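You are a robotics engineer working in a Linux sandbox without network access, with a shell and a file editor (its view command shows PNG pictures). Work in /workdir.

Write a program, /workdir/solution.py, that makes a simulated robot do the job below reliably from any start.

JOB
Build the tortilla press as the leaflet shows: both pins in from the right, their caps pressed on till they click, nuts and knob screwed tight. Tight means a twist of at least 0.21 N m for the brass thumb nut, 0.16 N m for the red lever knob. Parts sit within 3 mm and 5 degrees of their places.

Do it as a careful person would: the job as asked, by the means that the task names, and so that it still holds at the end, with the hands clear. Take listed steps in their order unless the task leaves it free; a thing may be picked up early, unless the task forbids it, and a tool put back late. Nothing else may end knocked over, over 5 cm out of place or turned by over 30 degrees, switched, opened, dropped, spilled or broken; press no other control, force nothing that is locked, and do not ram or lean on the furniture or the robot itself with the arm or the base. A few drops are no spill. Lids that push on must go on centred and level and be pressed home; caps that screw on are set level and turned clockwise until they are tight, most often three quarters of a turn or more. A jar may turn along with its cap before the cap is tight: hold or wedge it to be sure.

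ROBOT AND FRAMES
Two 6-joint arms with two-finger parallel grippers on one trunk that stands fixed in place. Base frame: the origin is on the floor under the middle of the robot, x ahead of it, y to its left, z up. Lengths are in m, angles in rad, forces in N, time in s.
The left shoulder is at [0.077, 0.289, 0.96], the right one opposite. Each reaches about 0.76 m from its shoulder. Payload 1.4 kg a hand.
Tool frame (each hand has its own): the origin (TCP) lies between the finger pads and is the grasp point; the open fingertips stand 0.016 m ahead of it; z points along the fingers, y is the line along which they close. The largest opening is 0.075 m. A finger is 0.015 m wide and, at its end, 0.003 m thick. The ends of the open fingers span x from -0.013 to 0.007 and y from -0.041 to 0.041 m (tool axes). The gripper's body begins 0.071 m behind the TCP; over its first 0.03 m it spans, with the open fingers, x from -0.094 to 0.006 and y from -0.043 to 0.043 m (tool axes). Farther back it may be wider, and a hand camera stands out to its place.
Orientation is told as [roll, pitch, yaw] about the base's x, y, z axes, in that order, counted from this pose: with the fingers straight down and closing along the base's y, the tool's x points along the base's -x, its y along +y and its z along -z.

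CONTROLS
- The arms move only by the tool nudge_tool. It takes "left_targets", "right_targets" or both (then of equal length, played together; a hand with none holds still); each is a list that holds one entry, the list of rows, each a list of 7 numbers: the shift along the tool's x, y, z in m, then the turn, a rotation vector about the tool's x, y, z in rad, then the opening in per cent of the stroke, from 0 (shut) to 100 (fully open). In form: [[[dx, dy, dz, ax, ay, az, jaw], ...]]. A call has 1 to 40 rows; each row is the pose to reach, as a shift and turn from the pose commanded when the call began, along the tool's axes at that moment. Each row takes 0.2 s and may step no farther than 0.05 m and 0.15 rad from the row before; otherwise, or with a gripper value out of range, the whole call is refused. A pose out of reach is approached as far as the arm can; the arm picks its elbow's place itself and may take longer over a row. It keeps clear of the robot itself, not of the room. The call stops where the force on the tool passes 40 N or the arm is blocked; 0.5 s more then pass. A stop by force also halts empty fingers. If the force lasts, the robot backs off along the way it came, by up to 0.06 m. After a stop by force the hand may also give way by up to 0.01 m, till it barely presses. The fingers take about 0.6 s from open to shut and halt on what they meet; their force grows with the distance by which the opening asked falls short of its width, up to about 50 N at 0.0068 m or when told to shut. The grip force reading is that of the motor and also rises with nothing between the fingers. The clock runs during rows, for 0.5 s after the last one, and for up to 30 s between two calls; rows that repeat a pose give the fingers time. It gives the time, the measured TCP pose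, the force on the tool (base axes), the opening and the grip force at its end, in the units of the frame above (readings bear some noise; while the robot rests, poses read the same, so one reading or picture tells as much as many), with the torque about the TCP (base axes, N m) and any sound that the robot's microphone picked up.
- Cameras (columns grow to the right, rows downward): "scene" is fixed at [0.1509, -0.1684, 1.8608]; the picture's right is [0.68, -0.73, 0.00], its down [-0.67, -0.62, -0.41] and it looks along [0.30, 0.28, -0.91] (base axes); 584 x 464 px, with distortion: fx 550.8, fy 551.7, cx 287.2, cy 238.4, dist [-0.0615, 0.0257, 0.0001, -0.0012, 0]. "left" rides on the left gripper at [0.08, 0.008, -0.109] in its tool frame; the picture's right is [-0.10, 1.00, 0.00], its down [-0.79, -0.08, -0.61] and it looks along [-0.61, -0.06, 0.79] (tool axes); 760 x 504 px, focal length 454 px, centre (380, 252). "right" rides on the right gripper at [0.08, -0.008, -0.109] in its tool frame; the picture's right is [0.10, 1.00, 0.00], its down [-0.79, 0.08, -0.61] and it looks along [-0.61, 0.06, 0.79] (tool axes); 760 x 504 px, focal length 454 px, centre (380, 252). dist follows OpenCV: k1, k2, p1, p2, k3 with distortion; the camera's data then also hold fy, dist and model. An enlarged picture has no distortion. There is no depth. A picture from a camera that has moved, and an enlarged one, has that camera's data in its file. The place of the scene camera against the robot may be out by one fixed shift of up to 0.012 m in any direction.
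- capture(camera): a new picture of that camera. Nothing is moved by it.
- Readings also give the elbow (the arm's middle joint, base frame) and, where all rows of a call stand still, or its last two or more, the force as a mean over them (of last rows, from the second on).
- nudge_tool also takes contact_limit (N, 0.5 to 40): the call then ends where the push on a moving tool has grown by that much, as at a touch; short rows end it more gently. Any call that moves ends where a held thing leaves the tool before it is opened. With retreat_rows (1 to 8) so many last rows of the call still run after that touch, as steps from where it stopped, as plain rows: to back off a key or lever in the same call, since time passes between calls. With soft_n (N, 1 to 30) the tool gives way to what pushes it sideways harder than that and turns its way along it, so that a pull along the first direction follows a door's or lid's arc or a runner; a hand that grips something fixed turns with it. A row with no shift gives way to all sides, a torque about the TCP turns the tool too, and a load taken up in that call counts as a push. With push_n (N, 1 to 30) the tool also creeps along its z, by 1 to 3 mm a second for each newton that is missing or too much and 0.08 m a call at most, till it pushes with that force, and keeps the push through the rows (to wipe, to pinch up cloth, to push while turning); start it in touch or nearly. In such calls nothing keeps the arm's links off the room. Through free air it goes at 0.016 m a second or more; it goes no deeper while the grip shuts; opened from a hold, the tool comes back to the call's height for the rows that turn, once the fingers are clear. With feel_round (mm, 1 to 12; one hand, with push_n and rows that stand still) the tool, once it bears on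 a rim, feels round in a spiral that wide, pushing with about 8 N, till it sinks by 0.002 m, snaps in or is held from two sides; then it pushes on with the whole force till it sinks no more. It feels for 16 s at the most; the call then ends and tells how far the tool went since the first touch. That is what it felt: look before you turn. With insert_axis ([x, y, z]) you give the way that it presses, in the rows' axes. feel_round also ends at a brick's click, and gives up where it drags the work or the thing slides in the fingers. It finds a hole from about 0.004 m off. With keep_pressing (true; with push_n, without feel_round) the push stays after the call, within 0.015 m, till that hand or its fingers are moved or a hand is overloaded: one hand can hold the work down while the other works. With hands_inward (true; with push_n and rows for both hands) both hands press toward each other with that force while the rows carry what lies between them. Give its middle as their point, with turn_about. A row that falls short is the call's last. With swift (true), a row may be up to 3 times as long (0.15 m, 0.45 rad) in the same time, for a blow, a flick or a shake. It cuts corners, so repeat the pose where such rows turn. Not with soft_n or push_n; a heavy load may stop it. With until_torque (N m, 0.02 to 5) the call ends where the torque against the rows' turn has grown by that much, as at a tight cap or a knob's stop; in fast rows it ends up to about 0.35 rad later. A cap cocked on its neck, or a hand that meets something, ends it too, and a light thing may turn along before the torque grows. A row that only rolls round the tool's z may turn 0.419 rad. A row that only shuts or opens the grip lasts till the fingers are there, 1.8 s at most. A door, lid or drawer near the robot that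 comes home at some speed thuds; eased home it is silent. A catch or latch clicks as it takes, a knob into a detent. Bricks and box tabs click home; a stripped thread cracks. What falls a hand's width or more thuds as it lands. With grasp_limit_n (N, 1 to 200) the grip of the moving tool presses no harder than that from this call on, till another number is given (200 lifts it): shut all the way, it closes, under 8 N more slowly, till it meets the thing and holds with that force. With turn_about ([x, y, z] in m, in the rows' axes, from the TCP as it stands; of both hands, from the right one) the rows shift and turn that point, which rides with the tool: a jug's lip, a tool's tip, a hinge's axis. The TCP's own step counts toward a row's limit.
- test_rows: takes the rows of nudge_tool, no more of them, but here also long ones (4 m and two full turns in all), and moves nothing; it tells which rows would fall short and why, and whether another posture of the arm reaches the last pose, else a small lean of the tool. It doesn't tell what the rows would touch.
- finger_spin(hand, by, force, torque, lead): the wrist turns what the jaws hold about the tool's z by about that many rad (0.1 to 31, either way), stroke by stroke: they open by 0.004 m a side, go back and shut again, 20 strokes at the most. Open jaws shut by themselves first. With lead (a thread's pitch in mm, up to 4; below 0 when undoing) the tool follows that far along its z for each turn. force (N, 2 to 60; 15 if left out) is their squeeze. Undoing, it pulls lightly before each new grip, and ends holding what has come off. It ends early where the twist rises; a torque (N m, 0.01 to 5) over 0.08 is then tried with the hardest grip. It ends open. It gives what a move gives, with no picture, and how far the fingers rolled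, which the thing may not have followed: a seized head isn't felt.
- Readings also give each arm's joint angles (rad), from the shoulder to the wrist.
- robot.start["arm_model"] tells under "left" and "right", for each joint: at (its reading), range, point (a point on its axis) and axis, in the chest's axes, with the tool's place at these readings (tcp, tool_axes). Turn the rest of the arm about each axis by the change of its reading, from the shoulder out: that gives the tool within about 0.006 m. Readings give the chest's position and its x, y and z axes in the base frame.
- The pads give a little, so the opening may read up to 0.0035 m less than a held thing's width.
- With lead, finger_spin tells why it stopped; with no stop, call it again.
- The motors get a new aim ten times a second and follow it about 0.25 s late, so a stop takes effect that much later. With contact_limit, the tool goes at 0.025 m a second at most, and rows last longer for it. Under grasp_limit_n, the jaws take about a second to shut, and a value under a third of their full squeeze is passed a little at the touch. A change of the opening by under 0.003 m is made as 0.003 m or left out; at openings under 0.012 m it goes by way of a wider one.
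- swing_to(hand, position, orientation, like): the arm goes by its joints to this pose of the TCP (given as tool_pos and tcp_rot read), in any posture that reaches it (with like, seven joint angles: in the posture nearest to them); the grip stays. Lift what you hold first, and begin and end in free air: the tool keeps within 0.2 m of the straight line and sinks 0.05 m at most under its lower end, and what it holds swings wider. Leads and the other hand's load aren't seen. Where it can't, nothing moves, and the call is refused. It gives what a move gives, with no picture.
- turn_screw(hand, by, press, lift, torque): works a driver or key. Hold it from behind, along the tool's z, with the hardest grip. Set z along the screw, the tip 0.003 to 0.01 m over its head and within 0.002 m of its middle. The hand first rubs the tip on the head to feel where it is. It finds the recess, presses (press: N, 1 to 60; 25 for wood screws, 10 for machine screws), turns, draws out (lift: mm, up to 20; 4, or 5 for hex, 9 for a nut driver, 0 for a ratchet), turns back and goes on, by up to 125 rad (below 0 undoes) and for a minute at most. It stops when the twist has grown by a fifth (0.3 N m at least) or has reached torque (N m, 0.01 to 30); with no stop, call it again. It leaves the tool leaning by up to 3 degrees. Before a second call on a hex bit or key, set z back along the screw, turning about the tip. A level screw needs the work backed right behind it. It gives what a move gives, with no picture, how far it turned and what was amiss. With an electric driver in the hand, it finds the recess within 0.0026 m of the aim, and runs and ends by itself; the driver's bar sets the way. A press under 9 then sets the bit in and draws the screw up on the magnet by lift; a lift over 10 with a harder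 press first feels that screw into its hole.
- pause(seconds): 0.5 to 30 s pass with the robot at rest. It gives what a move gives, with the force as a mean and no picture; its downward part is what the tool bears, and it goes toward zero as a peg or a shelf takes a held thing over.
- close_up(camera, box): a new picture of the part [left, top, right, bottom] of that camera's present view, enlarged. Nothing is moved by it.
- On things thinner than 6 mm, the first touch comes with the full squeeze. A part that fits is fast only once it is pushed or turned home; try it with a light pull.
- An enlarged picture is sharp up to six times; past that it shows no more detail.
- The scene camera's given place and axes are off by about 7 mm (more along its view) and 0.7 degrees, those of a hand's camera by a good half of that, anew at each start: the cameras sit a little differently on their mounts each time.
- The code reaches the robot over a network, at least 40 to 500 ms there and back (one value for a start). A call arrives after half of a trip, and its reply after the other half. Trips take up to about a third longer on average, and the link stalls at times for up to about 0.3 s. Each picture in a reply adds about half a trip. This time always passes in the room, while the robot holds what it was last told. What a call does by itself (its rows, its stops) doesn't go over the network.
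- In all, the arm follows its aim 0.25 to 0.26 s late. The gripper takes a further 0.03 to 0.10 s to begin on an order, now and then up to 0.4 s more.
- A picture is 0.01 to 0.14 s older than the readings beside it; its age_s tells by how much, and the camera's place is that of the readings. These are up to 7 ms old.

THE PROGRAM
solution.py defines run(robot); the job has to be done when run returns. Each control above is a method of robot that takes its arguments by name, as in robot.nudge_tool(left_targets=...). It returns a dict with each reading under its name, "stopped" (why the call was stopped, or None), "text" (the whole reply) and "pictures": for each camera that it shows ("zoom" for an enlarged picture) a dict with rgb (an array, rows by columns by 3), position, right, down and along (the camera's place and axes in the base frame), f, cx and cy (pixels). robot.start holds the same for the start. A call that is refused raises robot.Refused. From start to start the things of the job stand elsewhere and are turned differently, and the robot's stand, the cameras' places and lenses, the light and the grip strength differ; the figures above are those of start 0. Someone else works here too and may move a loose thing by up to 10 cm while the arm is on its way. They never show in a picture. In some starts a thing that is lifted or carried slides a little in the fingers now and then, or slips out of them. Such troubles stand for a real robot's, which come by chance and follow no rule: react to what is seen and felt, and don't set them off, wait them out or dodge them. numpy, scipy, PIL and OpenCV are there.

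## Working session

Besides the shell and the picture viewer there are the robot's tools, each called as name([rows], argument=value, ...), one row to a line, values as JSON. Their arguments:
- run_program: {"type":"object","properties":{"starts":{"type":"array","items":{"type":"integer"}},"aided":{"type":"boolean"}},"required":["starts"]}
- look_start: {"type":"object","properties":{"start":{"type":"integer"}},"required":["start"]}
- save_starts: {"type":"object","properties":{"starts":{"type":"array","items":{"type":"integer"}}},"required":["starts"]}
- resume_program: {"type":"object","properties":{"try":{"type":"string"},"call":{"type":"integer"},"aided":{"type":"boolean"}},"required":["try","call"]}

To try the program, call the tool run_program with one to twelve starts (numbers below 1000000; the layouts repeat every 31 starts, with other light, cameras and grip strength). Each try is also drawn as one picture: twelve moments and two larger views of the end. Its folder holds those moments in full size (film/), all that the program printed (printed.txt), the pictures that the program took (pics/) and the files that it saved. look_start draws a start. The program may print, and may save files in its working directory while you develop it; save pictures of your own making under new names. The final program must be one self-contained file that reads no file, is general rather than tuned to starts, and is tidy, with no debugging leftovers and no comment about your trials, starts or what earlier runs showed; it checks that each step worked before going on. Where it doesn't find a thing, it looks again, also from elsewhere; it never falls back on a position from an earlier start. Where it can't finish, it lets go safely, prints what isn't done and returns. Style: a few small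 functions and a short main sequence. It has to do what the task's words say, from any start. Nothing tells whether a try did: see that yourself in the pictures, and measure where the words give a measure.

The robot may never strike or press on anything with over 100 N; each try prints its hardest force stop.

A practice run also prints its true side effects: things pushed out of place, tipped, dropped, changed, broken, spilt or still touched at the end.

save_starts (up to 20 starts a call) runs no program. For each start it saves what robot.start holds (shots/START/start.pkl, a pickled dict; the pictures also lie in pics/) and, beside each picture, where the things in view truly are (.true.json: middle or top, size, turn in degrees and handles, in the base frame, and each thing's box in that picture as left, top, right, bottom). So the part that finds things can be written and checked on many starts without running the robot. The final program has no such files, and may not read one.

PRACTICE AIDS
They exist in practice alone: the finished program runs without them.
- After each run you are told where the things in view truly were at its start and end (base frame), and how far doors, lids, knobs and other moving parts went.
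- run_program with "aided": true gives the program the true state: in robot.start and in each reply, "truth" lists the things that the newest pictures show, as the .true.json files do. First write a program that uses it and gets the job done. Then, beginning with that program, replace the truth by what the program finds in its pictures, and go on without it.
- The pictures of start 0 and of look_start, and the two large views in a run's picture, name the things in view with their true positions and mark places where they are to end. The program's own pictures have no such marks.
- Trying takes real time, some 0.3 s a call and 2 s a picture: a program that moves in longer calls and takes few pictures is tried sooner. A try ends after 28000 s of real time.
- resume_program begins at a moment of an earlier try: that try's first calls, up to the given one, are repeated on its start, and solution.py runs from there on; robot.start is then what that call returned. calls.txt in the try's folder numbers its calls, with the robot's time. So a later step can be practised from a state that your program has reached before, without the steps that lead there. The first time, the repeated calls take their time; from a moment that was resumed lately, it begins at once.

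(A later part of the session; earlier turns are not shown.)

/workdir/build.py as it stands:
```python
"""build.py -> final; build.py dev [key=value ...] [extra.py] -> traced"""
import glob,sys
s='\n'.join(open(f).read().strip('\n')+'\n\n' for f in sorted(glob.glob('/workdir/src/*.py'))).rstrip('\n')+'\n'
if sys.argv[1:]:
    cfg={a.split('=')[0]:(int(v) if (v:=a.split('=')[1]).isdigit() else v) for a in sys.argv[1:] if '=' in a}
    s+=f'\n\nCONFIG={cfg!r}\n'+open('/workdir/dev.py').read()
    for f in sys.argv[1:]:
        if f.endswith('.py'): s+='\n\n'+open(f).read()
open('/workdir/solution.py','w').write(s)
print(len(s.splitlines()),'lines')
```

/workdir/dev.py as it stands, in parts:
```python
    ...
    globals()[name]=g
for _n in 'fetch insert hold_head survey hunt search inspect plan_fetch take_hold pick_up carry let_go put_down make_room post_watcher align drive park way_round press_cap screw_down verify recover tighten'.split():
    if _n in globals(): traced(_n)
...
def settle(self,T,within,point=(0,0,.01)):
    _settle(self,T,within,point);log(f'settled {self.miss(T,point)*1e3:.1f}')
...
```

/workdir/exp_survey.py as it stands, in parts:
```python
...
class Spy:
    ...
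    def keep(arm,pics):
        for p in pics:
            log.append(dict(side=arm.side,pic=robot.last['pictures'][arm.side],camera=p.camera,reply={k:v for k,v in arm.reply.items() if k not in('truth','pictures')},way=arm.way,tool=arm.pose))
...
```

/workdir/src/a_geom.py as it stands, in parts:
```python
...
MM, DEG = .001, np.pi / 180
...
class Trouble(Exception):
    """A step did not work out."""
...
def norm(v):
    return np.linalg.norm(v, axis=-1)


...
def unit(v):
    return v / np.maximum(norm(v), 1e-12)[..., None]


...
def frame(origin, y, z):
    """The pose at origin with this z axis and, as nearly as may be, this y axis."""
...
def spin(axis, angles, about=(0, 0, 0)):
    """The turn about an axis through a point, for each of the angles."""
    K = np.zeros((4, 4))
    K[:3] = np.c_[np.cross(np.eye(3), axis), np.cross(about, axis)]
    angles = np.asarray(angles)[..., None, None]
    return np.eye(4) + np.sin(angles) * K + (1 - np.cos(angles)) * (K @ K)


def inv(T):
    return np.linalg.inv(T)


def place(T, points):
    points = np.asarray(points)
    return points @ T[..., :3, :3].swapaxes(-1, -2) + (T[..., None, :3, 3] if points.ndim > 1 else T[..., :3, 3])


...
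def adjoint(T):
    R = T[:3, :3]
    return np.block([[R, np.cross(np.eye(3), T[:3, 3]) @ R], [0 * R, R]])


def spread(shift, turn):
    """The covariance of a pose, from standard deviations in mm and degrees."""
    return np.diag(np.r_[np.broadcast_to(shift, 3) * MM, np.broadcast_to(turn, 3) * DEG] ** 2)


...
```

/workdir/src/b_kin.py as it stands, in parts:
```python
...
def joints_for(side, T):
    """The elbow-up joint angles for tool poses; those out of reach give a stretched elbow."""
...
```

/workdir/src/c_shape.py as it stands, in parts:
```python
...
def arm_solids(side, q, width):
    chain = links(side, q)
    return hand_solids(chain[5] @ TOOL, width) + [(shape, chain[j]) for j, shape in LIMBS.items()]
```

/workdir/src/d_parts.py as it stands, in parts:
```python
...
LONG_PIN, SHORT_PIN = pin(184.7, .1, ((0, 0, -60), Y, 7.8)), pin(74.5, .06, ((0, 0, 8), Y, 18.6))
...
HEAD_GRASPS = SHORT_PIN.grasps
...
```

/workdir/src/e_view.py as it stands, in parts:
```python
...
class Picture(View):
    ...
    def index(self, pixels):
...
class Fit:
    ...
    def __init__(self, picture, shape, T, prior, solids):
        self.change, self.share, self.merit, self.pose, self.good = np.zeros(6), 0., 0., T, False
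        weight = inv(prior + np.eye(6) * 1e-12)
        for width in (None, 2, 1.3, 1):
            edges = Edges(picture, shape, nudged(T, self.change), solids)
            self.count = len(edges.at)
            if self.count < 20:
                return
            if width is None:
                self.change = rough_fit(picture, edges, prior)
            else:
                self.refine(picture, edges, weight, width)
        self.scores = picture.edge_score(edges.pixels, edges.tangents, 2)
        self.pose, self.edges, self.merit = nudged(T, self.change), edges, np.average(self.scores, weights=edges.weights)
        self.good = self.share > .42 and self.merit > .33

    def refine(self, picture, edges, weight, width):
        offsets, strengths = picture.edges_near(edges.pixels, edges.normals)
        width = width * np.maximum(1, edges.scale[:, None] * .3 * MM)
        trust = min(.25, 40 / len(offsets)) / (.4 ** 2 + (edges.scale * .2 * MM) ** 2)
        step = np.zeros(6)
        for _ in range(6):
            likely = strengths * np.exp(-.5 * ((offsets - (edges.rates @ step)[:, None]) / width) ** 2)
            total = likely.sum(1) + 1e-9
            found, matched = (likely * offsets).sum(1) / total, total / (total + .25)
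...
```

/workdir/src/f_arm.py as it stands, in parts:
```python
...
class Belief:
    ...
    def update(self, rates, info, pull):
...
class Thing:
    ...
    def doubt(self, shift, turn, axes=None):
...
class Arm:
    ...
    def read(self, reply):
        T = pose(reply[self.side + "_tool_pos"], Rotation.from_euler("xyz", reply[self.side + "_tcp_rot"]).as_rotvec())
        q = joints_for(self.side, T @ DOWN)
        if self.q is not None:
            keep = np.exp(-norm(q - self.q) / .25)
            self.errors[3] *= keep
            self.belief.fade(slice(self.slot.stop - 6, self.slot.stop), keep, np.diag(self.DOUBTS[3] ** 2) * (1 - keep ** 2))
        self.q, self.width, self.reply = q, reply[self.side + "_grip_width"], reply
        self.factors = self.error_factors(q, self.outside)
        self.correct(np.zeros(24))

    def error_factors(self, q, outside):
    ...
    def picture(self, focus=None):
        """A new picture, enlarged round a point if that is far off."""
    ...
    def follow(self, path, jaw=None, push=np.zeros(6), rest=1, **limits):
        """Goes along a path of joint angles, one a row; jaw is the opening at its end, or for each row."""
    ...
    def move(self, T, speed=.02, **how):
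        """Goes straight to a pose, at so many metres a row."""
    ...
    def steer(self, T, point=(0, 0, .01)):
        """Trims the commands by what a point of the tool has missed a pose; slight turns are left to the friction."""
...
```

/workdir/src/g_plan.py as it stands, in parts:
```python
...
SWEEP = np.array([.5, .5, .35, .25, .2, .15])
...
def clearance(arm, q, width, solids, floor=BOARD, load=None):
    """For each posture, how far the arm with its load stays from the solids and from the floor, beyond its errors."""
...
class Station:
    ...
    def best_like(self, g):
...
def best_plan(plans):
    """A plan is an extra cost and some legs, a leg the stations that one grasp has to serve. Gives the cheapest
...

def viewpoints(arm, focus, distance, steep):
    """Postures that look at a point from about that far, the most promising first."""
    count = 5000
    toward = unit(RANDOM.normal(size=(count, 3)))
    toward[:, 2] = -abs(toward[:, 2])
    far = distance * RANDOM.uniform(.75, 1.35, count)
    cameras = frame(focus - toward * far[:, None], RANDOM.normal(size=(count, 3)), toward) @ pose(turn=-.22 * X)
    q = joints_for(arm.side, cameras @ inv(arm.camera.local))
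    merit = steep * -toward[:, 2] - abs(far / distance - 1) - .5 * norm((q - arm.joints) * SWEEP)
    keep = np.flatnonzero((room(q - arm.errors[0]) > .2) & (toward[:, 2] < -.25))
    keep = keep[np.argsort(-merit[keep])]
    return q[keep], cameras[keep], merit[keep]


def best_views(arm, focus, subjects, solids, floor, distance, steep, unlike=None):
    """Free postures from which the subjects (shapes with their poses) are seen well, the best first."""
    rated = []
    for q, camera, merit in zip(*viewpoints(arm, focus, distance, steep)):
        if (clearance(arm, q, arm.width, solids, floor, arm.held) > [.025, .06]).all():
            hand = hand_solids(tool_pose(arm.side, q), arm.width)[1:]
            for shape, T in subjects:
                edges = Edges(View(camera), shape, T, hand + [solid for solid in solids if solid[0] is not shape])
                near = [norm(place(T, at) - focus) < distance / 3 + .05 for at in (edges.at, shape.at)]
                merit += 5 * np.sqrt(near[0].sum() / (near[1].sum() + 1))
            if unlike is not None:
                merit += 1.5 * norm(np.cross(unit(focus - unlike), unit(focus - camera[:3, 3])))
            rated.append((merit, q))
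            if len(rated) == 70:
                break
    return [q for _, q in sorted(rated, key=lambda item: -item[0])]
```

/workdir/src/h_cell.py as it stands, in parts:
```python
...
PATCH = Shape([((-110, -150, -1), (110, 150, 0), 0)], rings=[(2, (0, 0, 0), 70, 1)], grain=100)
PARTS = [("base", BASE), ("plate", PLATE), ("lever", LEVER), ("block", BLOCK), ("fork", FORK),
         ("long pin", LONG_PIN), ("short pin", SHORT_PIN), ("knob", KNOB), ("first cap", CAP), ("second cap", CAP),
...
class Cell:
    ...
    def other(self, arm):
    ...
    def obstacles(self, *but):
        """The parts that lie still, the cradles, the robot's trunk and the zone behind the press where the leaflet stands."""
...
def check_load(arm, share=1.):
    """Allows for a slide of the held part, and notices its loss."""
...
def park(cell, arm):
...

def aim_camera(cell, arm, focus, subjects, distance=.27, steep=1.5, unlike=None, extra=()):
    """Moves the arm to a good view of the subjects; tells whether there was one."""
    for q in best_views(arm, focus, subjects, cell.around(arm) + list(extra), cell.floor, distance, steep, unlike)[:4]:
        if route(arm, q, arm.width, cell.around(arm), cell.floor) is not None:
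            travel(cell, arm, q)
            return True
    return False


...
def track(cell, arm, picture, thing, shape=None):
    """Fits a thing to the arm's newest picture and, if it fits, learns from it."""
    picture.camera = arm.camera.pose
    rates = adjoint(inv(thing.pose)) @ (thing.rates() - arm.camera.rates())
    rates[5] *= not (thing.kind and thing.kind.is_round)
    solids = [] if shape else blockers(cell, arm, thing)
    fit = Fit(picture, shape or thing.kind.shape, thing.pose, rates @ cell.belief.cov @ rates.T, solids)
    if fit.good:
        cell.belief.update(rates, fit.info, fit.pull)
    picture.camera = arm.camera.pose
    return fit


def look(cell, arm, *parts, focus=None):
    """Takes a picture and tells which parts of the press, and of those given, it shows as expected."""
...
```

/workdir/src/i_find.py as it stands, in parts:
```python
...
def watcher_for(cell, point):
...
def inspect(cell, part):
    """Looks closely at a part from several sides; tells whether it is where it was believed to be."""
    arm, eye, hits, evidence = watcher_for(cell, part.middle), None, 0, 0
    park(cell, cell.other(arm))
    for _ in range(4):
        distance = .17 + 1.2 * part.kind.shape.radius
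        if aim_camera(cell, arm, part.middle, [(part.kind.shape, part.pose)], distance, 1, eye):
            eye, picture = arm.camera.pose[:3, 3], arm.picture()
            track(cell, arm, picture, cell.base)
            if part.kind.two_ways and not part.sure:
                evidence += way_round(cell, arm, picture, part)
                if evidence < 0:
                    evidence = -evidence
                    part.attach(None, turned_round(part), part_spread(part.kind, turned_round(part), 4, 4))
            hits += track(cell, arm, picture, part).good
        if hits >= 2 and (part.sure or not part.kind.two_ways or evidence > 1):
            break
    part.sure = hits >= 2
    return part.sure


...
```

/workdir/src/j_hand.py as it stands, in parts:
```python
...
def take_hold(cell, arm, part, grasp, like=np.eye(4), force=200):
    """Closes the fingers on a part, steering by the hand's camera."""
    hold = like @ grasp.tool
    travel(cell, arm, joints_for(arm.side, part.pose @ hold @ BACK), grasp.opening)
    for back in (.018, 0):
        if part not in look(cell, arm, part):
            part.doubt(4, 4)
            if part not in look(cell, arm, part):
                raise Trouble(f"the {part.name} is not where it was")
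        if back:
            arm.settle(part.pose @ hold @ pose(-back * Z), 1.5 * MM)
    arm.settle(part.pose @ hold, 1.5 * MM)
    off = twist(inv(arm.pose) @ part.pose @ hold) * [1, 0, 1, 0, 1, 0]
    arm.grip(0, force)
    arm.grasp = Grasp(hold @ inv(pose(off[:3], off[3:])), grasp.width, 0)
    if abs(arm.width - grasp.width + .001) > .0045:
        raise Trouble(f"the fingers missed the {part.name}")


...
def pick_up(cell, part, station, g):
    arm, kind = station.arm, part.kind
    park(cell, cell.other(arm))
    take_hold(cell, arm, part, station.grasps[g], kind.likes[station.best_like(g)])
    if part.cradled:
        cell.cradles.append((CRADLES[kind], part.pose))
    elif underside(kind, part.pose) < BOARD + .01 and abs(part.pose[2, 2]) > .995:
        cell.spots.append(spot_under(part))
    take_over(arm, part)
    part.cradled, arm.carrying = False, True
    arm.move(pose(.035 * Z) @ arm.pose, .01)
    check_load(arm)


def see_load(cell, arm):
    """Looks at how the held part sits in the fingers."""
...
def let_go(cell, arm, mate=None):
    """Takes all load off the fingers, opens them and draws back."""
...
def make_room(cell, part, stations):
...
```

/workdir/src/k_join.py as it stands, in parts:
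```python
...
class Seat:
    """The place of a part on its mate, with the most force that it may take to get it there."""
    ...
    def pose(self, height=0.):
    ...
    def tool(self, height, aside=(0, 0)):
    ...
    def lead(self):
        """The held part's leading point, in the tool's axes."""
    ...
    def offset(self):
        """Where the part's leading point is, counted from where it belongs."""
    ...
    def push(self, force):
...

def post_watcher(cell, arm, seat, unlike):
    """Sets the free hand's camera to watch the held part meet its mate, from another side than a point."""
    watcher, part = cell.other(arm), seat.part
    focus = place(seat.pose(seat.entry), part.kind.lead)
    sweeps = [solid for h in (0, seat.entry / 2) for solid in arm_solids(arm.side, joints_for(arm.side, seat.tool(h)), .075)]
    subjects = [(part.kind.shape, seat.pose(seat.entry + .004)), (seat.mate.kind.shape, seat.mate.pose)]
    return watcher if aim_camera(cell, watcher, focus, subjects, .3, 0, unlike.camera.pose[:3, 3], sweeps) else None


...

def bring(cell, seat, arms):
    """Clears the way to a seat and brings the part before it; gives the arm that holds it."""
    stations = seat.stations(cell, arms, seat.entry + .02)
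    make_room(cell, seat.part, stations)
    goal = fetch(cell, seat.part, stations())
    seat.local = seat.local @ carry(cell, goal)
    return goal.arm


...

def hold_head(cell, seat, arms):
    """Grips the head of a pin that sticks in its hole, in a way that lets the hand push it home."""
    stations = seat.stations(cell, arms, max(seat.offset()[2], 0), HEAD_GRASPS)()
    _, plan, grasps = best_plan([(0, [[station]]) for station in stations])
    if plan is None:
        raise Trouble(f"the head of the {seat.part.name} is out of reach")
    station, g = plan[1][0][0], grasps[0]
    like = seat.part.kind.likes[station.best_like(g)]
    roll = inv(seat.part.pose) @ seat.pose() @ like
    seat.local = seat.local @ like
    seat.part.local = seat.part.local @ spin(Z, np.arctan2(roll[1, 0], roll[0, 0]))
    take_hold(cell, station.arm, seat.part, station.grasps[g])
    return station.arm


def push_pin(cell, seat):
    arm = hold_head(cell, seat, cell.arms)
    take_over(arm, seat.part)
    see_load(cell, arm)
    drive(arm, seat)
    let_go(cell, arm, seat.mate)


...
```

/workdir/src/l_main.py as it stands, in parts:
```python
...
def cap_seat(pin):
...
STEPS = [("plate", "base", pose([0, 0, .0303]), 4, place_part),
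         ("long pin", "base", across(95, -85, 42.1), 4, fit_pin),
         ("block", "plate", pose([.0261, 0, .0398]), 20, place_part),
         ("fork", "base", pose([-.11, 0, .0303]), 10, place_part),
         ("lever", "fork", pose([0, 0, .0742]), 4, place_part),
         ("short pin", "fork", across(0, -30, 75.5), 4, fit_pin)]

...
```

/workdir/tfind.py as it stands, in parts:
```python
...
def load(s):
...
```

View /tmp/m.png

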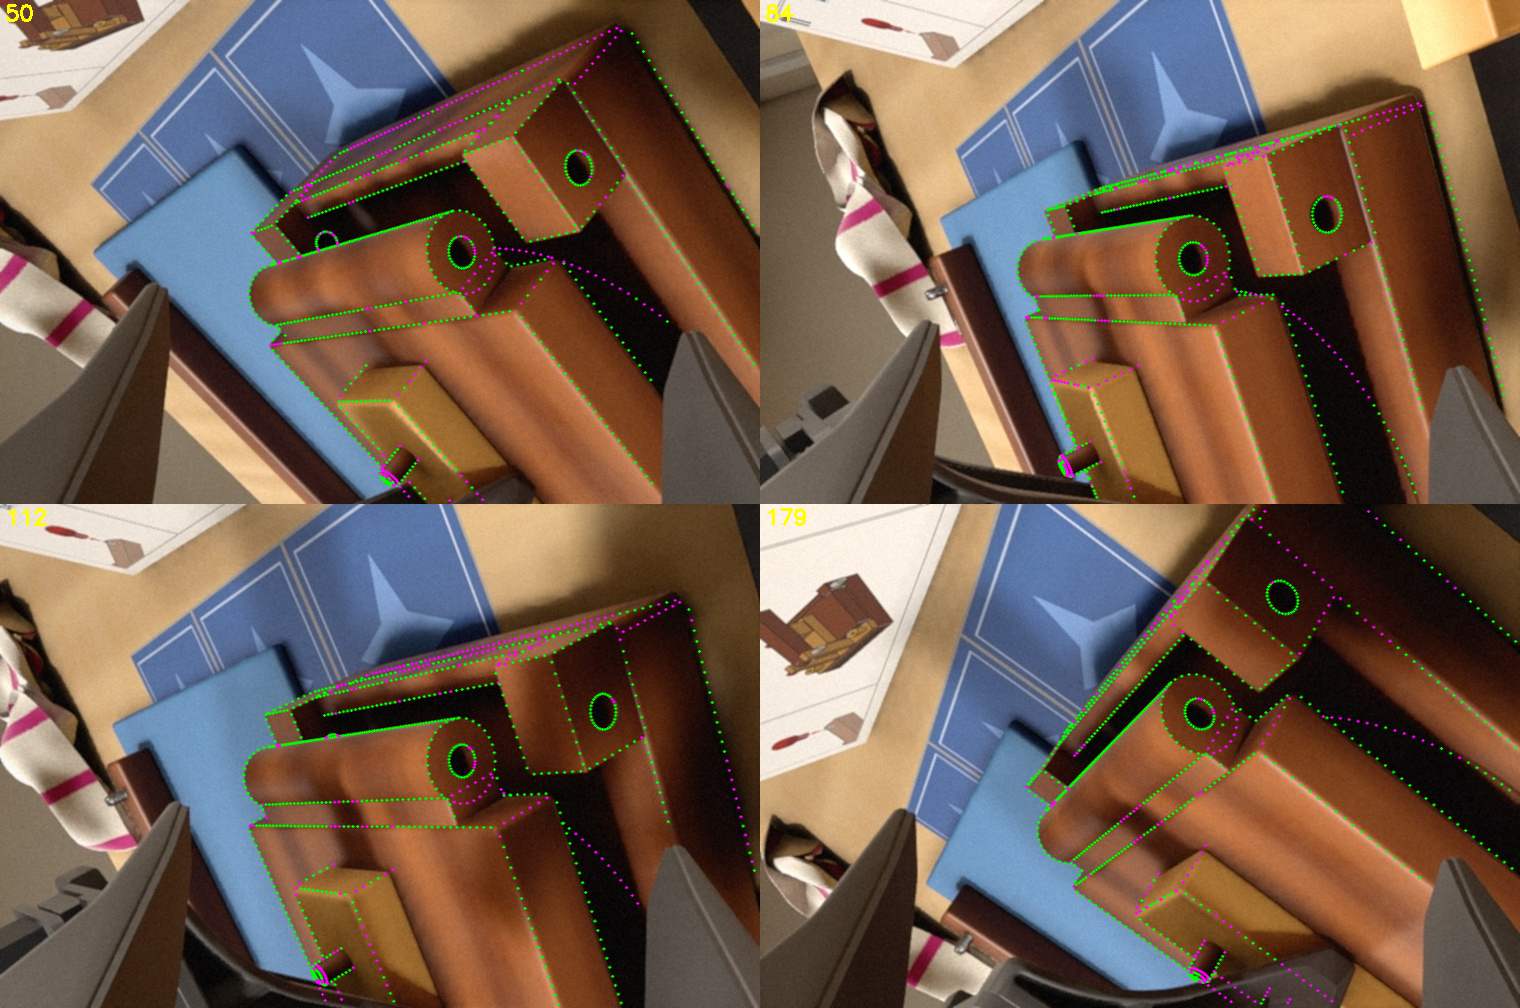

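```bash
cd /workdir && cat > ed.py <<'E'
def sub(f,a,b):
    f=glob.glob(f'/workdir/src/{f}_*.py')[0] if len(f)==1 else f
    s=open(f).read();assert s.count(a)>=1,(f,a);open(f,'w').write(s.replace(a,b,1))
def put(f,start,end,text):
    f=glob.glob(f'/workdir/src/{f}_*.py')[0]
    s=open(f).read();a=s.index(start);b=s.index(end,a+1) if end else len(s);open(f,'w').write(s[:a]+text+s[b:])
import glob
E
python - <<'E'
from ed import *
sub('e','''        self.good = self.share > .42 and self.merit > .33
''','''        self.good = self.share > .42 and self.merit > .33

    def evidence(self):
        """What the fit tells, allowing for small faults of the model, which upset the distance the most."""
        middle = self.edges.at.mean(0)
        ray = middle - inv(self.edges.seen)[:3, 3]
        A = adjoint(frame(middle, ray + [.01, .02, .03], ray))
        damping = inv(np.eye(6) + self.info @ A @ spread([.15, .15, 7 * norm(ray)], .15) @ A.T)
        return damping @ self.info, damping @ self.pull
''')
sub('h','cell.belief.update(rates, fit.info, fit.pull)','cell.belief.update(rates, *fit.evidence())')
sub('g','''            if unlike is not None:
                merit += 1.5 * norm(np.cross(unit(focus - unlike), unit(focus - camera[:3, 3])))
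            rated.append((merit, q))''','''            rated.append((merit - 4 * (unit(focus - camera[:3, 3]) @ across) ** 2, q))''')
sub('g','''steep, unlike=None):
    """Free postures from which the subjects (shapes with their poses) are seen well, the best first."""''','''steep, across):
    """Free postures from which the subjects (shapes with their poses) are seen well and across a direction, the best first."""''')
sub('g','''def viewpoints(arm, focus, distance, steep):''','''def viewpoints(arm, focus, distance, steep, across):''')
sub('g','''    keep = keep[np.argsort(-merit[keep])]
    return q[keep], cameras[keep], merit[keep]''','''    keep = keep[np.argsort(-merit[keep])]
    return q[keep], cameras[keep], merit[keep]''')
sub('g','''- .5 * norm((q - arm.joints) * SWEEP)''','''- .5 * norm((q - arm.joints) * SWEEP) - 3 * (toward @ across) ** 2''')
sub('g','''viewpoints(arm, focus, distance, steep)):''','''viewpoints(arm, focus, distance, steep, across)):''')
sub('g','''rated.append((merit - 4 * (unit(focus - camera[:3, 3]) @ across) ** 2, q))''','''rated.append((merit, q))''')
sub('h','steep=1.5, unlike=None, extra=()','steep=1.5, across=0 * Z, extra=()')
sub('h','distance, steep, unlike)','distance, steep, across)')
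sub('i','arm, eye, hits, evidence = watcher_for(cell, part.middle), None, 0, 0','arm, view, hits, evidence = watcher_for(cell, part.middle), 0 * Z, 0, 0')
sub('i','distance, 1, eye):\n            eye, picture = arm.camera.pose[:3, 3], arm.picture()','distance, 1, view):\n            view, picture = unit(part.middle - arm.camera.pose[:3, 3]), arm.picture()')
sub('f','''        self.factors = self.error_factors(q, self.outside)
''','''        self.torque, self.factors = np.array(reply[self.side + "_wrist_torque"]), self.error_factors(q, self.outside)
''')
sub('j','''    hold = like @ grasp.tool
''','''    hold = like @ grasp.tool
    park(cell, cell.other(arm))
''')
sub('j','''    park(cell, cell.other(arm))
    take_hold(cell, arm, part, station''','''    take_hold(cell, arm, part, station''')
put('k','def post_watcher','def bring','''def watch(cell, arm, seat, axis):
    """Sets the free hand's camera to watch the held part meet its mate, across one of the seat's axes."""
    watcher, part = cell.other(arm), seat.part
    focus = place(seat.pose(seat.entry), part.kind.lead)
    sweeps = [solid for h in (0, seat.entry / 2) for solid in arm_solids(arm.side, joints_for(arm.side, seat.tool(h)), .075)]
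    subjects = [(part.kind.shape, seat.pose(seat.entry + .004)), (seat.mate.kind.shape, seat.mate.pose)]
    return watcher if aim_camera(cell, watcher, focus, subjects, .3, 0, seat.pose()[:3, axis], sweeps) else None


def approach(cell, arm, seat, watcher, gap, aside=(0, 0)):
    """Looks at the held part and its mate, then brings the part in line, a gap short of the mate."""
    seen = see_load(cell, arm)
    seen += look(cell, watcher, seat.part, focus=place(arm.pose, seat.lead())) if watcher else []
    if cell.base not in seen:
        raise Trouble("the press is not where it was")
    T = seat.tool(seat.entry + gap, aside)
    if clearance(arm, joints_for(arm.side, T), arm.width, cell.obstacles()).min() < -.004:
        raise Trouble(f"the {seat.part.name} sits badly in the fingers")
    arm.settle(T, 1.2 * MM, seat.lead())


def align(cell, arm, seat, aside=(0, 0)):
    approach(cell, arm, seat, watch(cell, arm, seat, 0), .01, aside)
    watcher = watch(cell, arm, seat, 1)
    for gap in (.006, .004):
        approach(cell, arm, seat, watcher, gap, aside)


def drive(arm, seat, aside=(0, 0), most=None):
    """Pushes the held part toward home in short steps, harder where it sticks; tells whether it got there."""
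    force, free = 0, arm.torque
    while (height := seat.offset()[2]) > .0008:
        entering = height > seat.entry - .005
        if height > seat.entry - .03 and not force:
            arm.steer(seat.tool(height, aside), seat.lead())
        step = min(height + .001, .003 if entering else .006)
        arm.follow([joints_for(arm.side, seat.tool(height - step, aside))], push=seat.push(force))
        check_load(arm, .1)
        if entering and norm(arm.torque - free) > .3:
            return False
        if height - seat.offset()[2] > .3 * step:
            force = max(force - 1, 0)
        elif force >= (3 if entering else most or seat.force):
            return height < .0025
        else:
            force += 1 + force // 3
    return True


def insert(cell, arm, seat):
    """Puts the held part into its seat, and tries a little to the side where it does not go in."""
    for aside in np.array([(0, 0), (0, 0), (0, 1), (0, -1), (1, 0), (-1, 0), (0, 2), (0, -2)]) * MM:
        align(cell, arm, seat, aside)
        drive(arm, seat, aside)
        cell.base.doubt([1, 1, 0], [0, 0, .4])
        check_load(arm)
        see_load(cell, arm)
        if seat.offset()[2] < .002 or seat.offset()[2] < seat.entry - .005 and drive(arm, seat, aside):
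            return
        arm.move(seat.tool(seat.entry + .012), .008)
        check_load(arm)
    raise Trouble(f"the {seat.part.name} does not go into its place")


''')
put('k','def hold_head','def push_pin','''def hold_head(cell, seat, arms):
    """Grips the head of a pin that sticks in its hole, in a way that lets the hand push it home."""
    roll = inv(seat.pose()) @ seat.part.pose
    seat.local = seat.local @ spin(Z, np.arctan2(roll[1, 0], roll[0, 0]))
    stations = seat.stations(cell, arms, max(seat.offset()[2], 0), HEAD_GRASPS)()
    _, plan, grasps = best_plan([(0, [[station]]) for station in stations])
    if plan is None:
        raise Trouble(f"the head of the {seat.part.name} is out of reach")
    station, g = plan[1][0][0], grasps[0]
    take_hold(cell, station.arm, seat.part, station.grasps[g], seat.part.kind.likes[station.best_like(g)])
    return station.arm


''')
open('src/k_join.py','a').write('''

def press_together(arm, seat, brace):
    """Presses the cap on ever harder, with the other hand pushing back on the pin; tells whether it clicked."""
    stay = brace.joints
    for force in range(3, seat.force + 10, 3):
        brace.follow([stay] * 2, push=-seat.push(force))
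        arm.follow([joints_for(arm.side, seat.tool(seat.offset()[2] - MM))] * 2, push=seat.push(force))
        if clicked := "click" in arm.reply["text"] + brace.reply["text"]:
            break
    for force in range(force - 5, -5, -5):
        for hand, way in ((arm, 1), (brace, -1)):
            hand.follow([hand.joints], push=seat.push(way * max(force, 0)))
    return clicked


def fit_cap(cell, seat):
    pin = Seat(seat.mate, seat.mate.parent, seat.mate.local, seat.force)
    arm = cell.arms[int(cell.base.pose[1, 1] < 0)]
    brace = cell.other(arm)
    make_room(cell, pin.part, pin.stations(cell, [brace], 0, HEAD_GRASPS))
    bring(cell, seat, [arm])
    align(cell, arm, seat)
    hold_head(cell, pin, [brace])
    approach(cell, arm, seat, None, .003)
    drive(arm, seat, most=3)
    press_together(arm, seat, brace)
    let_go(cell, arm, seat.mate)
    let_go(cell, brace)
''')
sub('l','''         ("block",''','''         ("first cap", "long pin", cap_seat(LONG_PIN), 25, fit_cap),
         ("block",''')
sub('l',''', 4, fit_pin)]''',''', 4, fit_pin),
         ("second cap", "short pin", cap_seat(SHORT_PIN), 25, fit_cap)]''')
sub('/workdir/dev.py','post_watcher align','watch press_together align')
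E
cat > tr.sh <<'E'
#!/bin/bash
# tr.sh RUN FROM TO [grep -v pattern]
awk -v a=$2 -v b=$3 '($1~/^[0-9]+$/ && $1>=a && $1<=b) || /^[A-Za-z<].*(Error|Trouble)/' /workdir/runs/$1*/trace.txt | grep -v -E "${4:-^$}" | sed -e 's/true tilt/t/; s/  */ /g; s/, /,/g; s/ cpu [0-9]*//; s/ None//; s/nudge //' | cut -c1-${W:-150}
E
python build.py dev
```

```text
1740 lines
```

run_program(starts=[4], aided=true)

```text
start 4: the program ran to its end; ended at 455 s after 252 calls; force stops 0; side effects: press hinge is still touched; press pivot cap is still touched; picture: runs/015_start4/film.png
truly, at the start (base frame, m): press base middle [0.449, 0.118, 0.772], turned -94.0 degrees; pressing plate middle [0.494, 0.352, 0.774], turned -91.0 degrees; pressure block middle [0.336, 0.36, 0.759], turned 8.0 degrees; lever fork middle [0.587, -0.125, 0.795], turned -90.0 degrees; press lever middle [0.454, 0.493, 0.768], turned -91.0 degrees; long pin middle [0.465, -0.131, 0.764], turned 0.0 degrees; short pin middle [0.405, -0.071, 0.764], turned 0.0 degrees; red pin cap middle [0.404, -0.16, 0.757], turned 180.0 degrees; red pin cap middle [0.404, -0.215, 0.757], turned 180.0 degrees; brass thumb nut middle [0.306, -0.034, 0.758], turned -144.0 degrees; brass thumb nut middle [0.331, -0.094, 0.758], turned -147.0 degrees; red lever knob middle [0.327, -0.205, 0.765], turned 45.0 degrees; blue prep board middle [0.451, 0.398, 0.744], turned -91.0 degrees; black prep board middle [0.45, -0.13, 0.752], turned -90.0 degrees
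truly, at the end (base frame, m): press base middle [0.449, 0.118, 0.772], turned -94.0 degrees; pressing plate middle [0.471, 0.118, 0.796], turned -94.0 degrees; pressure block middle [0.336, 0.36, 0.759], turned 8.0 degrees; lever fork middle [0.584, -0.121, 0.795], turned -92.0 degrees; press lever middle [0.454, 0.493, 0.768], turned -91.0 degrees; long pin middle [0.553, 0.108, 0.781], turned 176.0 degrees; short pin middle [0.402, -0.062, 0.764], turned 178.0 degrees; red pin cap middle [0.4, -0.153, 0.757], turned 177.0 degrees; red pin cap middle [0.56, 0.207, 0.781], turned 176.0 degrees; brass thumb nut middle [0.305, -0.023, 0.758], turned -146.0 degrees; brass thumb nut middle [0.328, -0.086, 0.758], turned -149.0 degrees; black prep board middle [0.445, -0.124, 0.752], turned -92.0 degrees; press leaflet middle [0.749, 0.159, 0.873], turned -95.0 degrees; blue prep board middle [0.451, 0.398, 0.744], turned -91.0 degrees
^^^^^^^^^
  File "solution.py", line 1586, in fit_cap
    press_together(arm, seat, brace)
    ~~~~~~~~~~~~~~^^^^^^^^^^^^^^^^^^
  File "solution.py", line 1698, in g
    try: r=f(*a,**k)
           ~^^^^^^^^
  File "solution.py", line 1567, in press_together
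    arm.follow([joints_for(arm.side, seat.tool(seat.offset()[2] - MM))] * 2, push=seat.push(force))
    ~~~~~~~~~~^^^^^^^^^^^^^^^^^^^^^^^^^^^^^^^^^^^^^^^^^^^^^^^^^^^^^^^^^^^^^^^^^^^^^^^^^^^^^^^^^^^^^
  File "solution.py", line 814, in follow
    raise Trouble(f"the {self.side} arm was stopped")
<run_path>.Trouble: the left arm was stopped

calls 252 time 454.7 cpu 38
```

```bash
cd /workdir && ./tr.sh 015 38 195 'see . (base|plate)|\. [lr] |way_round|park|settled|NOT . plate|plan_f' | head -70;  W=230 ./tr.sh 015 222 260 'see . plate'
```

```text
 38 121.0 . r 32 w75.0 g0.0 F[-0.75,-0.04,-0.05] T[-0.02,-0.02,-0.01] 
 38 121.0 < watch right offset [-1.2 -1.4 44.1] turn [0.1 0.0 0.2]
 41 122.8 . l 2 w39.8 g56.4 F[-0.1,0.3,-4.0] T[-0.01,0.01,0.0] 
 41 122.8 > watch left seat of plate 1
 42 126.5 . r 8 w75.0 g0.0 F[-2.25,-1.18,-0.89] T[0.03,0.01,-0.01] 
 42 126.5 < watch right offset [-0.0 -0.3 33.3] turn [-0.2 0.0 -0.1]
 45 128.3 . l 2 w39.8 g56.2 F[0.1,-0.1,-4.4] T[-0.02,0.0,0.01] 
 48 130.0 . l 2 w39.8 g56.0 F[0.1,-0.5,-3.8] T[0.01,0.02,0.01] 
 48 130.0 < align offset [ 0.2 -0.6 27.3] turn [-0.2 -0.2 -0.0]
 48 130.0 > drive left seat of plate
 49 131.1 . l 2 w39.8 g56.2 F[-0.8,0.0,-3.8] T[0.0,0.0,-0.03] 
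 50 132.2 . l 2 w39.8 g56.1 F[-1.0,-0.3,-2.4] T[0.02,0.01,-0.04] 
 51 133.3 . l 2 w39.8 g56.2 F[-0.6,0.7,-4.2] T[0.0,0.04,0.02] 
 52 134.3 . l 2 w39.8 g56.5 F[-0.2,0.8,-4.2] T[0.0,0.04,0.0] 
 53 135.5 . l 2 w39.8 g55.9 F[-0.5,-1.1,-5.0] T[0.01,-0.01,-0.02] 
 54 136.5 . l 2 w39.8 g56.1 F[-0.7,-0.1,-3.5] T[0.02,0.02,0.02] 
 55 137.6 . l 2 w39.8 g56.2 F[-0.8,-0.9,-4.2] T[0.01,-0.03,0.04] 
 56 138.7 . l 2 w39.8 g56.1 F[0.3,0.7,-3.9] T[-0.03,0.01,0.02] 
 57 139.8 . l 2 w39.8 g56.0 F[-2.6,1.0,-0.3] T[-0.03,0.06,0.05] 
 58 140.9 . l 2 w39.8 g56.3 F[0.2,-0.3,2.3] T[0.14,0.39,0.02] 
 59 142.0 . l 2 w39.8 g56.0 F[-1.4,0.5,-0.3] T[-0.06,0.19,-0.02] 
 60 143.1 . l 2 w39.8 g55.8 F[2.2,-1.5,4.3] T[0.18,0.36,0.04] 
 61 144.2 . l 2 w39.8 g56.0 F[-3.0,0.5,1.6] T[-0.39,-0.42,0.08] 
 61 144.2 < drive True offset [ 0.2 -0.2 -0.2] turn [-0.1 0.2 -0.1]
 62 144.2 < insert offset [-0.4 -0.3 -0.5] turn [-0.1 0.5 -0.1]
 62 144.2 > let_go left base
 63 145.6 . l 2 w39.8 g55.9 F[-1.4,0.5,2.6] T[-0.18,-0.41,0.06] 
 64 147.4 . l 4 {'grasp_limit_n': 200} w55.9 g0.1 F[-0.24,0.09,0.11] T[0.02,0.0,-0.01] 
 65 149.1 . l 5 w55.9 g0.1 F[0.5,-0.2,-0.8] T[-0.01,-0.02,0.0] 
 65 149.1 == checkpoint place_part
 65 149.1 > place_part seat of long pin
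 65 149.1 > make_room long pin
 65 149.1 > fetch long pin [station(left),station(right)]
 65 149.1 > inspect long pin
 66 155.3 . l 27 w55.9 g0.0 F[0.75,0.25,0.56] T[-0.03,-0.03,-0.01] 
 67 159.4 . r 16 w75.0 g0.2 F[1.11,1.73,-0.16] T[0.01,0.03,0.04] 
 68 159.4 see r long pin n318 sh0.75 m0.49 [4.1 3.6 2.0] [ 0.6 -2.9 0.0] err[ 2.0 -1.3 -7.1] t 90 yaw 0.0
 69 165.7 . r 24 w75.0 g0.2 F[-0.92,0.17,0.1] T[-0.02,0.02,0.03] 
 70 165.7 see r long pin n305 sh0.71 m0.50 [-7.8 -0.4 -2.7] [ 0.5 -1.7 -0.0] err[ 2.1 0.4 -2.1] t 90 yaw 0.0
 70 165.7 < inspect True
 70 165.7 > pick_up long pin station(right)
 70 165.7 > take_hold right long pin
 71 169.6 . r 14 w24.2 g0.1 F[0.03,0.12,0.41] T[0.02,0.0,-0.01] 
 72 169.6 see r long pin n272 sh0.64 m0.36 [ 0.2 2.4 -1.3] [-0.3 0.1 0.0] err[ 2.1 1.6 -2.4] t 90 yaw 0.0
 73 171.2 . r 3 w24.2 g0.1 F[0.1,-0.6,0.7] T[0.0,0.03,-0.02] 
 74 171.2 see r long pin n278 sh0.67 m0.39 [-0.4 1.2 -1.2] [-0.4 -0.1 0.0] err[ 2.0 2.1 -2.3] t 90 yaw 0.0
 75 172.7 . r 2 w24.2 g0.1 F[-0.8,-0.2,0.0] T[-0.01,0.02,0.01] 
 76 173.8 . r 2 w23.9 g0.1 F[1.2,0.7,0.4] T[0.03,0.0,-0.03] 
 77 174.9 . r 2 w24.2 g0.1 F[-0.3,0.6,-1.3] T[0.04,0.02,-0.01] 
 78 176.4 . r 4 {'grasp_limit_n': 200} w7.4 g56.4 F[-1.48,-0.49,0.01] T[0.01,-0.02,0.02] 
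 79 178.1 . r 5 w7.4 g55.8 F[0.6,0.5,-1.7] T[0.02,-0.01,-0.04] 
 79 178.1 < fetch station(right)
 79 178.1 > carry station(right)
 80 178.1 see r long pin n98 sh0.72 m0.56 [0.1 0.1 0.4] [-0.4 1.4 -0.0] err[0.2 3.0 1.1] t 90 yaw 1.0
 81 184.5 . r 26 w7.4 g56.0 F[-1.21,-0.41,-0.69] T[-0.03,0.01,0.01] 
 81 184.5 < carry
 81 184.5 > insert right seat of long pin
 81 184.5 > align right seat of long pin
 81 184.5 > watch right seat of long pin 0
 82 192.8 . l 33 w55.9 g0.0 F[-1.09,0.14,0.12] T[0.03,0.04,0.0] 
 82 192.8 < watch left offset [ 0.1 2.4 123.0] turn [ 0.6 -0.7 0.3]
 83 192.8 see r long pin n95 sh0.71 m0.53 [ 5.8 -1.5 -3.6] [ 1.0 3.4 -0.0] err[ 2.5 7.5 -2.2] t 87 yaw -178.0
 84 192.8 see l long pin n214 sh0.73 m0.53 [-1.4 -3.6 1.0] [0.4 0.7 0.0] err[-0.9 8.0 -1.8] t 87 yaw -178.0
 85 194.6 . r 2 w7.4 g55.6 F[-1.5,-0.2,-1.0] T[0.03,-0.04,0.02] 
 86 195.7 . r 2 w7.4 g55.6 F[0.5,-0.4,-0.7] T[-0.02,0.01,0.0] 
 87 196.8 . r 2 w7.4 g56.2 F[-0.8,-0.2,-0.8] T[-0.03,0.0,-0.01] 
 87 196.8 > watch right seat of long pin 1
 88 200.9 . l 12 w55.9 g0.0 F[1.44,-0.04,-0.33] T[0.01,-0.01,0.02] 
 88 200.9 < watch left offset [ 0.2 0.7 109.9] turn [ 0.1 -0.0 0.1]
 89 200.9 see r long pin n94 sh0.72 m0.51 [ 1.3 -0.3 -0.7] [ 0.2 0.3 -0.0] err[-0.0 7.7 -1.8] t 91 yaw 174.0
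 222 417.7 . l 2 w16.6 g55.9 F[0.6,1.4,-0.4] T[0.02,-0.02,0.0] 
 223 418.9 . l 2 w16.6 g56.4 F[-0.3,1.5,0.3] T[0.0,0.0,0.0] 
 224 419.9 . l 2 w16.6 g55.6 F[0.1,3.6,2.8] T[0.0,0.0,-0.01] 
 225 421.0 . l 2 w16.6 g56.4 F[-1.1,0.0,0.0] T[0.0,0.04,-0.01] 
 226 422.1 . l 2 w16.6 g56.0 F[0.5,2.7,4.0] T[0.01,0.06,-0.06] 
 227 423.2 . l 2 w16.6 g55.7 F[-4.3,1.8,3.5] T[0.0,0.01,-0.01] 
 228 424.3 . l 2 w16.6 g56.9 F[-0.7,4.4,5.3] T[0.02,0.04,0.02] 
 229 425.3 . l 2 w16.6 g55.5 F[-0.2,3.1,4.6] T[0.02,0.04,0.0] 
 230 426.4 . l 2 w16.6 g55.9 F[-0.5,5.6,4.0] T[0.06,0.03,-0.04] 
 230 426.4 < drive True offset [-0.8 0.4 1.1] turn [-0.4 -0.5 -0.0]
 230 426.4 > press_together left seat of first cap right
 231 427.7 . r 3 w17.7 g56.2 F[-0.6,-2.2,1.3] T[-0.01,0.03,0.05] 
 232 429.0 . l 3 w16.6 g56.0 F[-1.59,4.18,3.86] T[0.05,0.02,-0.01] 
 233 430.2 . r 3 w17.7 g56.0 F[-1.3,-5.7,2.8] T[-0.07,0.02,0.09] 
 234 431.5 . l 3 w16.6 g56.4 F[-3.1,5.5,3.2] T[0.16,0.0,0.02] 
 235 432.8 . r 3 w17.7 g55.6 F[-2.7,-8.0,0.3] T[-0.13,-0.01,0.05] 
 236 434.1 . l 3 w16.6 g55.6 F[-2.6,8.4,1.8] T[0.19,0.0,0.02] 
 237 435.4 . r 3 w17.7 g55.9 F[-2.3,-10.0,1.1] T[0.01,0.02,0.05] 
 238 436.6 . l 3 w16.6 g55.8 F[-0.4,9.8,2.7] T[0.21,0.01,0.04] 
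 239 437.9 . r 3 w17.7 g55.9 F[0.9,-12.1,2.4] T[-0.35,0.03,0.01] 
 240 439.2 . l 3 w16.6 g55.8 F[-1.9,12.9,3.6] T[0.29,-0.03,0.07] 
 241 440.5 . r 3 w17.7 g56.2 F[0.5,-14.6,2.8] T[-0.22,0.05,0.03] 
 242 441.8 . l 3 w16.6 g55.7 F[0.6,15.8,4.1] T[0.29,0.04,0.11] 
 243 443.1 . r 3 w17.7 g55.8 F[-2.9,-18.6,0.0] T[-0.19,-0.03,0.1] 
 244 444.3 . l 3 w16.6 g55.7 F[-2.4,19.3,3.3] T[0.44,-0.08,0.06] heard: snap
 245 445.6 . r 3 w17.7 g56.3 F[-3.4,-20.6,-2.5] T[-0.26,-0.02,0.14] 
 246 446.9 . l 3 w16.6 g56.2 F[-2.6,22.6,3.1] T[0.36,-0.1,0.04] 
 247 448.2 . r 3 w17.7 g56.1 F[-0.9,-22.1,-0.3] T[-0.2,0.02,0.11] 
 248 449.4 . l 3 w16.6 g56.4 F[-0.8,26.1,2.6] T[0.43,0.01,0.01] 
 249 450.7 . r 3 w17.7 g56.1 F[-0.8,-24.0,0.0] T[-0.26,-0.02,0.08] 
 250 452.0 . l 3 w16.6 g55.8 F[-1.7,27.0,-0.6] T[0.5,-0.06,0.06] 
 251 453.3 . r 3 w17.7 g56.4 F[-3.1,-26.0,-0.3] T[-0.31,-0.02,-0.08] 
 252 454.7 . l 3 w16.6 g56.2 F[-0.6,4.0,1.3] T[0.09,-0.01,-0.08] STOP stopped in row 3 (left hand): the arm was blocked; the commanded pose is now the measured one stops so far: 1 stopped in row 3 (left hand): the arm was blocked;
 252 454.7 < press_together TROUBLE the left arm was stopped
 252 454.7 Traceback (most recent call last):
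<run_path>.Trouble: the left arm was stopped
 252 454.7 == checkpoint end
```

```bash
cd /workdir && python - <<'E'
import pickle
L=pickle.load(open('runs/015_start4/looks.pkl','rb'));last={}
for l in L:
    for t in l['truth']:
        if t['name'] in('black prep board','lever fork'):
            k=(t['centre'],t['yaw'])
            if last.get(t['name'])!=k: print(l['n'],t['name'],k);last[t['name']]=k
E
./tr.sh 015 89 221 'see . (base|plate)|nudge . [1-5] |way_round|park|settled|NOT . plate|plan_f' | head -90
```

```text
8 lever fork ([0.587, -0.125, 0.795], -90.0)
17 black prep board ([0.45, -0.13, 0.752], -90.0)
195 lever fork ([0.584, -0.121, 0.795], -92.0)
195 black prep board ([0.445, -0.124, 0.752], -92.0)
 89 200.9 see r long pin n94 sh0.72 m0.51 [ 1.3 -0.3 -0.7] [ 0.2 0.3 -0.0] err[-0.0 7.7 -1.8] t 91 yaw 174.0
 90 200.9 see l long pin n155 sh0.75 m0.63 [-1.6 0.5 0.7] [-0.5 -0.6 -0.0] err[-1.0 7.2 -1.7] t 91 yaw 174.0
 93 203.8 see r long pin n95 sh0.71 m0.50 [ 0.6 -0.2 -0.3] [ 0.1 0.1 -0.0] err[-1.0 8.0 -1.3] t 91 yaw 174.0
 94 203.8 see l long pin n151 sh0.76 m0.62 [-0.7 0.2 0.2] [-0.1 -0.2 -0.0] err[-1.0 7.9 -1.0] t 91 yaw 174.0
 95 205.6 < align offset [ -0.5 -0.5 103.1] turn [-0.1 -0.3 -0.2]
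 95 205.6 > drive right seat of long pin
 120 233.0 < drive True offset [ 0.9 -0.2 -2.2] turn [0.2 0.2 0.1]
 121 233.0 see r long pin n87 sh0.69 m0.46 [0.3 0.9 0.3] [-0.8 0.7 0.0] err[-3.8 9.2 -0.8] t 90 yaw 177.0
 121 233.0 < insert offset [-0.4 -2.4 -1.7] turn [-0.8 1.1 0.1]
 121 233.0 > let_go right base
 124 237.7 < place_part offset [-0.0 -2.4 -1.7] turn [-0.7 1.0 0.0]
 124 237.7 == checkpoint push_pin
 124 237.7 > push_pin seat of long pin
 124 237.7 > hold_head seat of long pin [left,right]
 124 237.7 > take_hold left long pin
 125 246.5 . r 39 w23.2 g0.0 F[0.04,-0.11,-0.81] T[-0.03,-0.02,-0.01] 
 126 252.1 . l 24 w34.7 g0.1 F[-0.08,-0.12,0.29] T[0.01,0.01,0.0] 
 127 252.1 see l long pin n128 sh0.77 m0.63 [-2.0 -2.6 2.5] [ 1.0 -0.5 -0.0] err[-5.4 7.0 -0.7] t 89 yaw 177.0
 132 257.2 see l long pin n137 sh0.76 m0.60 [-1.6 -0.7 2.9] [ 0.2 -0.0 -0.0] err[-6.3 6.1 -0.3] t 89 yaw 177.0
 136 262.2 < hold_head left offset [-1.3 -1.4 84.4] turn [0.1 1.1 0.0]
 137 262.2 see l long pin n112 sh0.76 m0.59 [ 0.9 -0.1 -1.0] [-1.0 1.5 0.0] err[-8.7 6.4 1.0] t 90 yaw 177.0
 137 262.2 > drive left seat of long pin
 173 301.4 < drive True offset [ 2.1 -0.5 0.7] turn [-0.2 -0.2 -0.3]
 173 301.4 > let_go left base
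 176 305.7 < push_pin offset [ 3.1 -0.5 2.4] turn [-0.3 -0.3 -0.6]
 176 305.7 > make_room long pin
 176 305.7 > make_room first cap
 176 305.7 > fetch first cap [station(left)]
 176 305.7 > inspect first cap
 177 313.8 . l 36 w34.7 g0.0 F[0.12,0.32,0.05] T[0.01,0.0,-0.04] 
 178 321.9 . r 35 w23.2 g0.2 F[-1.08,-0.69,0.15] T[0.02,-0.03,0.0] 
 179 321.9 see r first cap n56 sh0.73 m0.62 [-1.1 1.0 -7.5] [-1.7 7.5 0.0] err[ 0.3 3.8 -2.8] t 90 yaw 180.0
 180 329.9 . r 30 w23.2 g0.1 F[-0.16,-0.23,0.51] T[0.01,0.01,0.0] 
 181 329.9 see r first cap n63 sh0.73 m0.61 [-2.0 -3.0 -1.9] [ 1.2 -5.8 -0.0] err[2.9 2.4 0.3] t 90 yaw 180.0
 182 338.3 . r 34 w23.2 g0.1 F[0.16,-0.11,0.41] T[-0.05,-0.01,0.01] 
 183 338.3 see r first cap n108 sh0.74 m0.69 [-1.0 2.9 1.4] [-0.5 -2.7 -0.0] err[0.0 3.6 1.6] t 90 yaw 180.0
 184 346.4 . r 31 w23.2 g0.1 F[-0.1,-0.19,0.94] T[0.0,-0.01,0.01] 
 185 346.4 see r first cap n100 sh0.72 m0.52 [-0.3 -1.1 0.2] [-0.7 0.2 -0.0] err[0.4 3.7 1.8] t 90 yaw 180.0
 185 346.4 < inspect True
 185 346.4 > pick_up first cap station(left)
 185 346.4 > take_hold left first cap
 186 352.7 . r 26 w23.2 g0.0 F[0.48,-0.51,-0.12] T[-0.04,-0.05,0.03] 
 187 361.2 . l 39 w34.7 g0.0 F[0.42,-0.85,0.05] T[0.05,0.01,0.01] 
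 188 361.2 see l first cap n57 sh0.76 m0.60 [ 0.3 4.6 -1.3] [ 0.3 -0.1 0.0] err[-0.8 4.3 1.8] t 90 yaw 180.0
 191 363.9 see l first cap n57 sh0.72 m0.61 [ 1.0 1.0 -0.0] [ 0.1 -0.2 0.0] err[-0.9 4.3 1.7] t 90 yaw 180.0
 194 368.5 < fetch station(left)
 194 368.5 > carry station(left)
 195 368.5 see l first cap n32 sh0.79 m0.81 [ 4.1 -0.9 0.8] [ 0.3 -1.2 -0.0] err[-0.9 4.7 2.6] t 90 yaw 178.0
 196 375.8 . l 31 w16.6 g56.4 F[-0.13,-0.26,0.61] T[0.06,-0.02,-0.01] heard: thud
 196 375.8 < carry
 196 375.8 > align left seat of first cap
 196 375.8 > watch left seat of first cap 0
 197 383.7 . r 33 w23.2 g0.2 F[-1.01,-0.96,0.15] T[0.01,-0.01,0.0] 
 197 383.7 < watch right offset [-1.1 -0.4 32.6] turn [ 0.2 0.1 -0.1]
 198 383.7 NOT l long pin n42 sh0.64 m0.31 [ 0.8 -0.2 0.1] [0.2 0.7 0.0] err[-6.3 6.8 -1.5] t 90 yaw 176.0
 198 383.7 see l first cap n32 sh0.78 m0.72 [-0.8 0.2 1.1] [ 0.6 1.2 -0.0] err[-8.1 8.6 0.7] t 93 yaw 170.0
 199 383.7 see r first cap n85 sh0.75 m0.60 [ 0.8 0.2 -0.8] [ 0.3 -0.6 -0.0] err[-8.3 7.9 0.2] t 93 yaw 170.0
 200 385.6 > watch left seat of first cap 1
 201 394.1 . r 36 w23.2 g0.2 F[-0.26,0.09,-0.07] T[0.03,0.0,-0.03] 
 201 394.1 < watch right offset [ 0.1 0.1 23.7] turn [ 0.0 0.0 -0.1]
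 202 394.1 see l first cap n31 sh0.73 m0.62 [-0.2 0.0 0.1] [ 0.1 0.0 -0.0] err[-8.7 8.2 0.3] t 92 yaw 172.0
 203 394.1 see r long pin n23 sh0.64 m0.42 [ 0.5 -0.6 -0.2] [ 0.5 0.4 -0.0] err[-6.3 6.7 -1.4] t 90 yaw 176.0
 203 394.1 see r first cap n82 sh0.72 m0.61 [ 0.2 -0.1 -0.0] [ 0.5 0.9 -0.0] err[-8.7 7.7 -0.8] t 92 yaw 172.0
 206 397.1 see l first cap n31 sh0.76 m0.66 [-0.1 0.0 0.1] [-0.0 0.0 -0.0] err[-8.6 7.8 -0.2] t 91 yaw 175.0
 207 397.1 see r long pin n23 sh0.66 m0.38 [ 0.1 -0.2 -0.0] [0.1 0.1 0.0] err[-6.3 6.6 -1.4] t 90 yaw 176.0
 207 397.1 see r first cap n81 sh0.70 m0.60 [0.2 0.2 0.3] [ 0.2 0.2 -0.0] err[-8.7 7.9 -0.3] t 91 yaw 175.0
 209 399.9 < align offset [ 0.5 -0.8 18.6] turn [-0.1 0.0 -0.3]
 209 399.9 > hold_head seat of long pin [right]
 209 399.9 > take_hold right long pin
 210 406.4 . r 28 w34.3 g0.0 F[-0.42,-0.56,0.43] T[0.01,-0.01,0.04] 
 211 406.4 see r long pin n66 sh0.68 m0.63 [-1.7 0.8 -1.1] [-0.5 -0.9 0.0] err[-5.9 7.8 -0.9] t 90 yaw 176.0
 213 408.1 see r long pin n65 sh0.61 m0.65 [-0.3 0.1 0.4] [ 0.0 0.0 -0.0] err[-6.0 7.7 -0.7] t 90 yaw 176.0
 215 410.9 < hold_head right offset [-0.2 0.7 -0.6] turn [ 0.1 -0.3 -0.0]
 216 410.9 see l first cap n31 sh0.75 m0.74 [-0.0 -0.0 0.1] [0.0 0.0 0.0] err[-8.3 9.1 -0.4] t 90 yaw 175.0
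 219 414.5 > drive left seat of first cap
<run_path>.Trouble: the left arm was stopped
```

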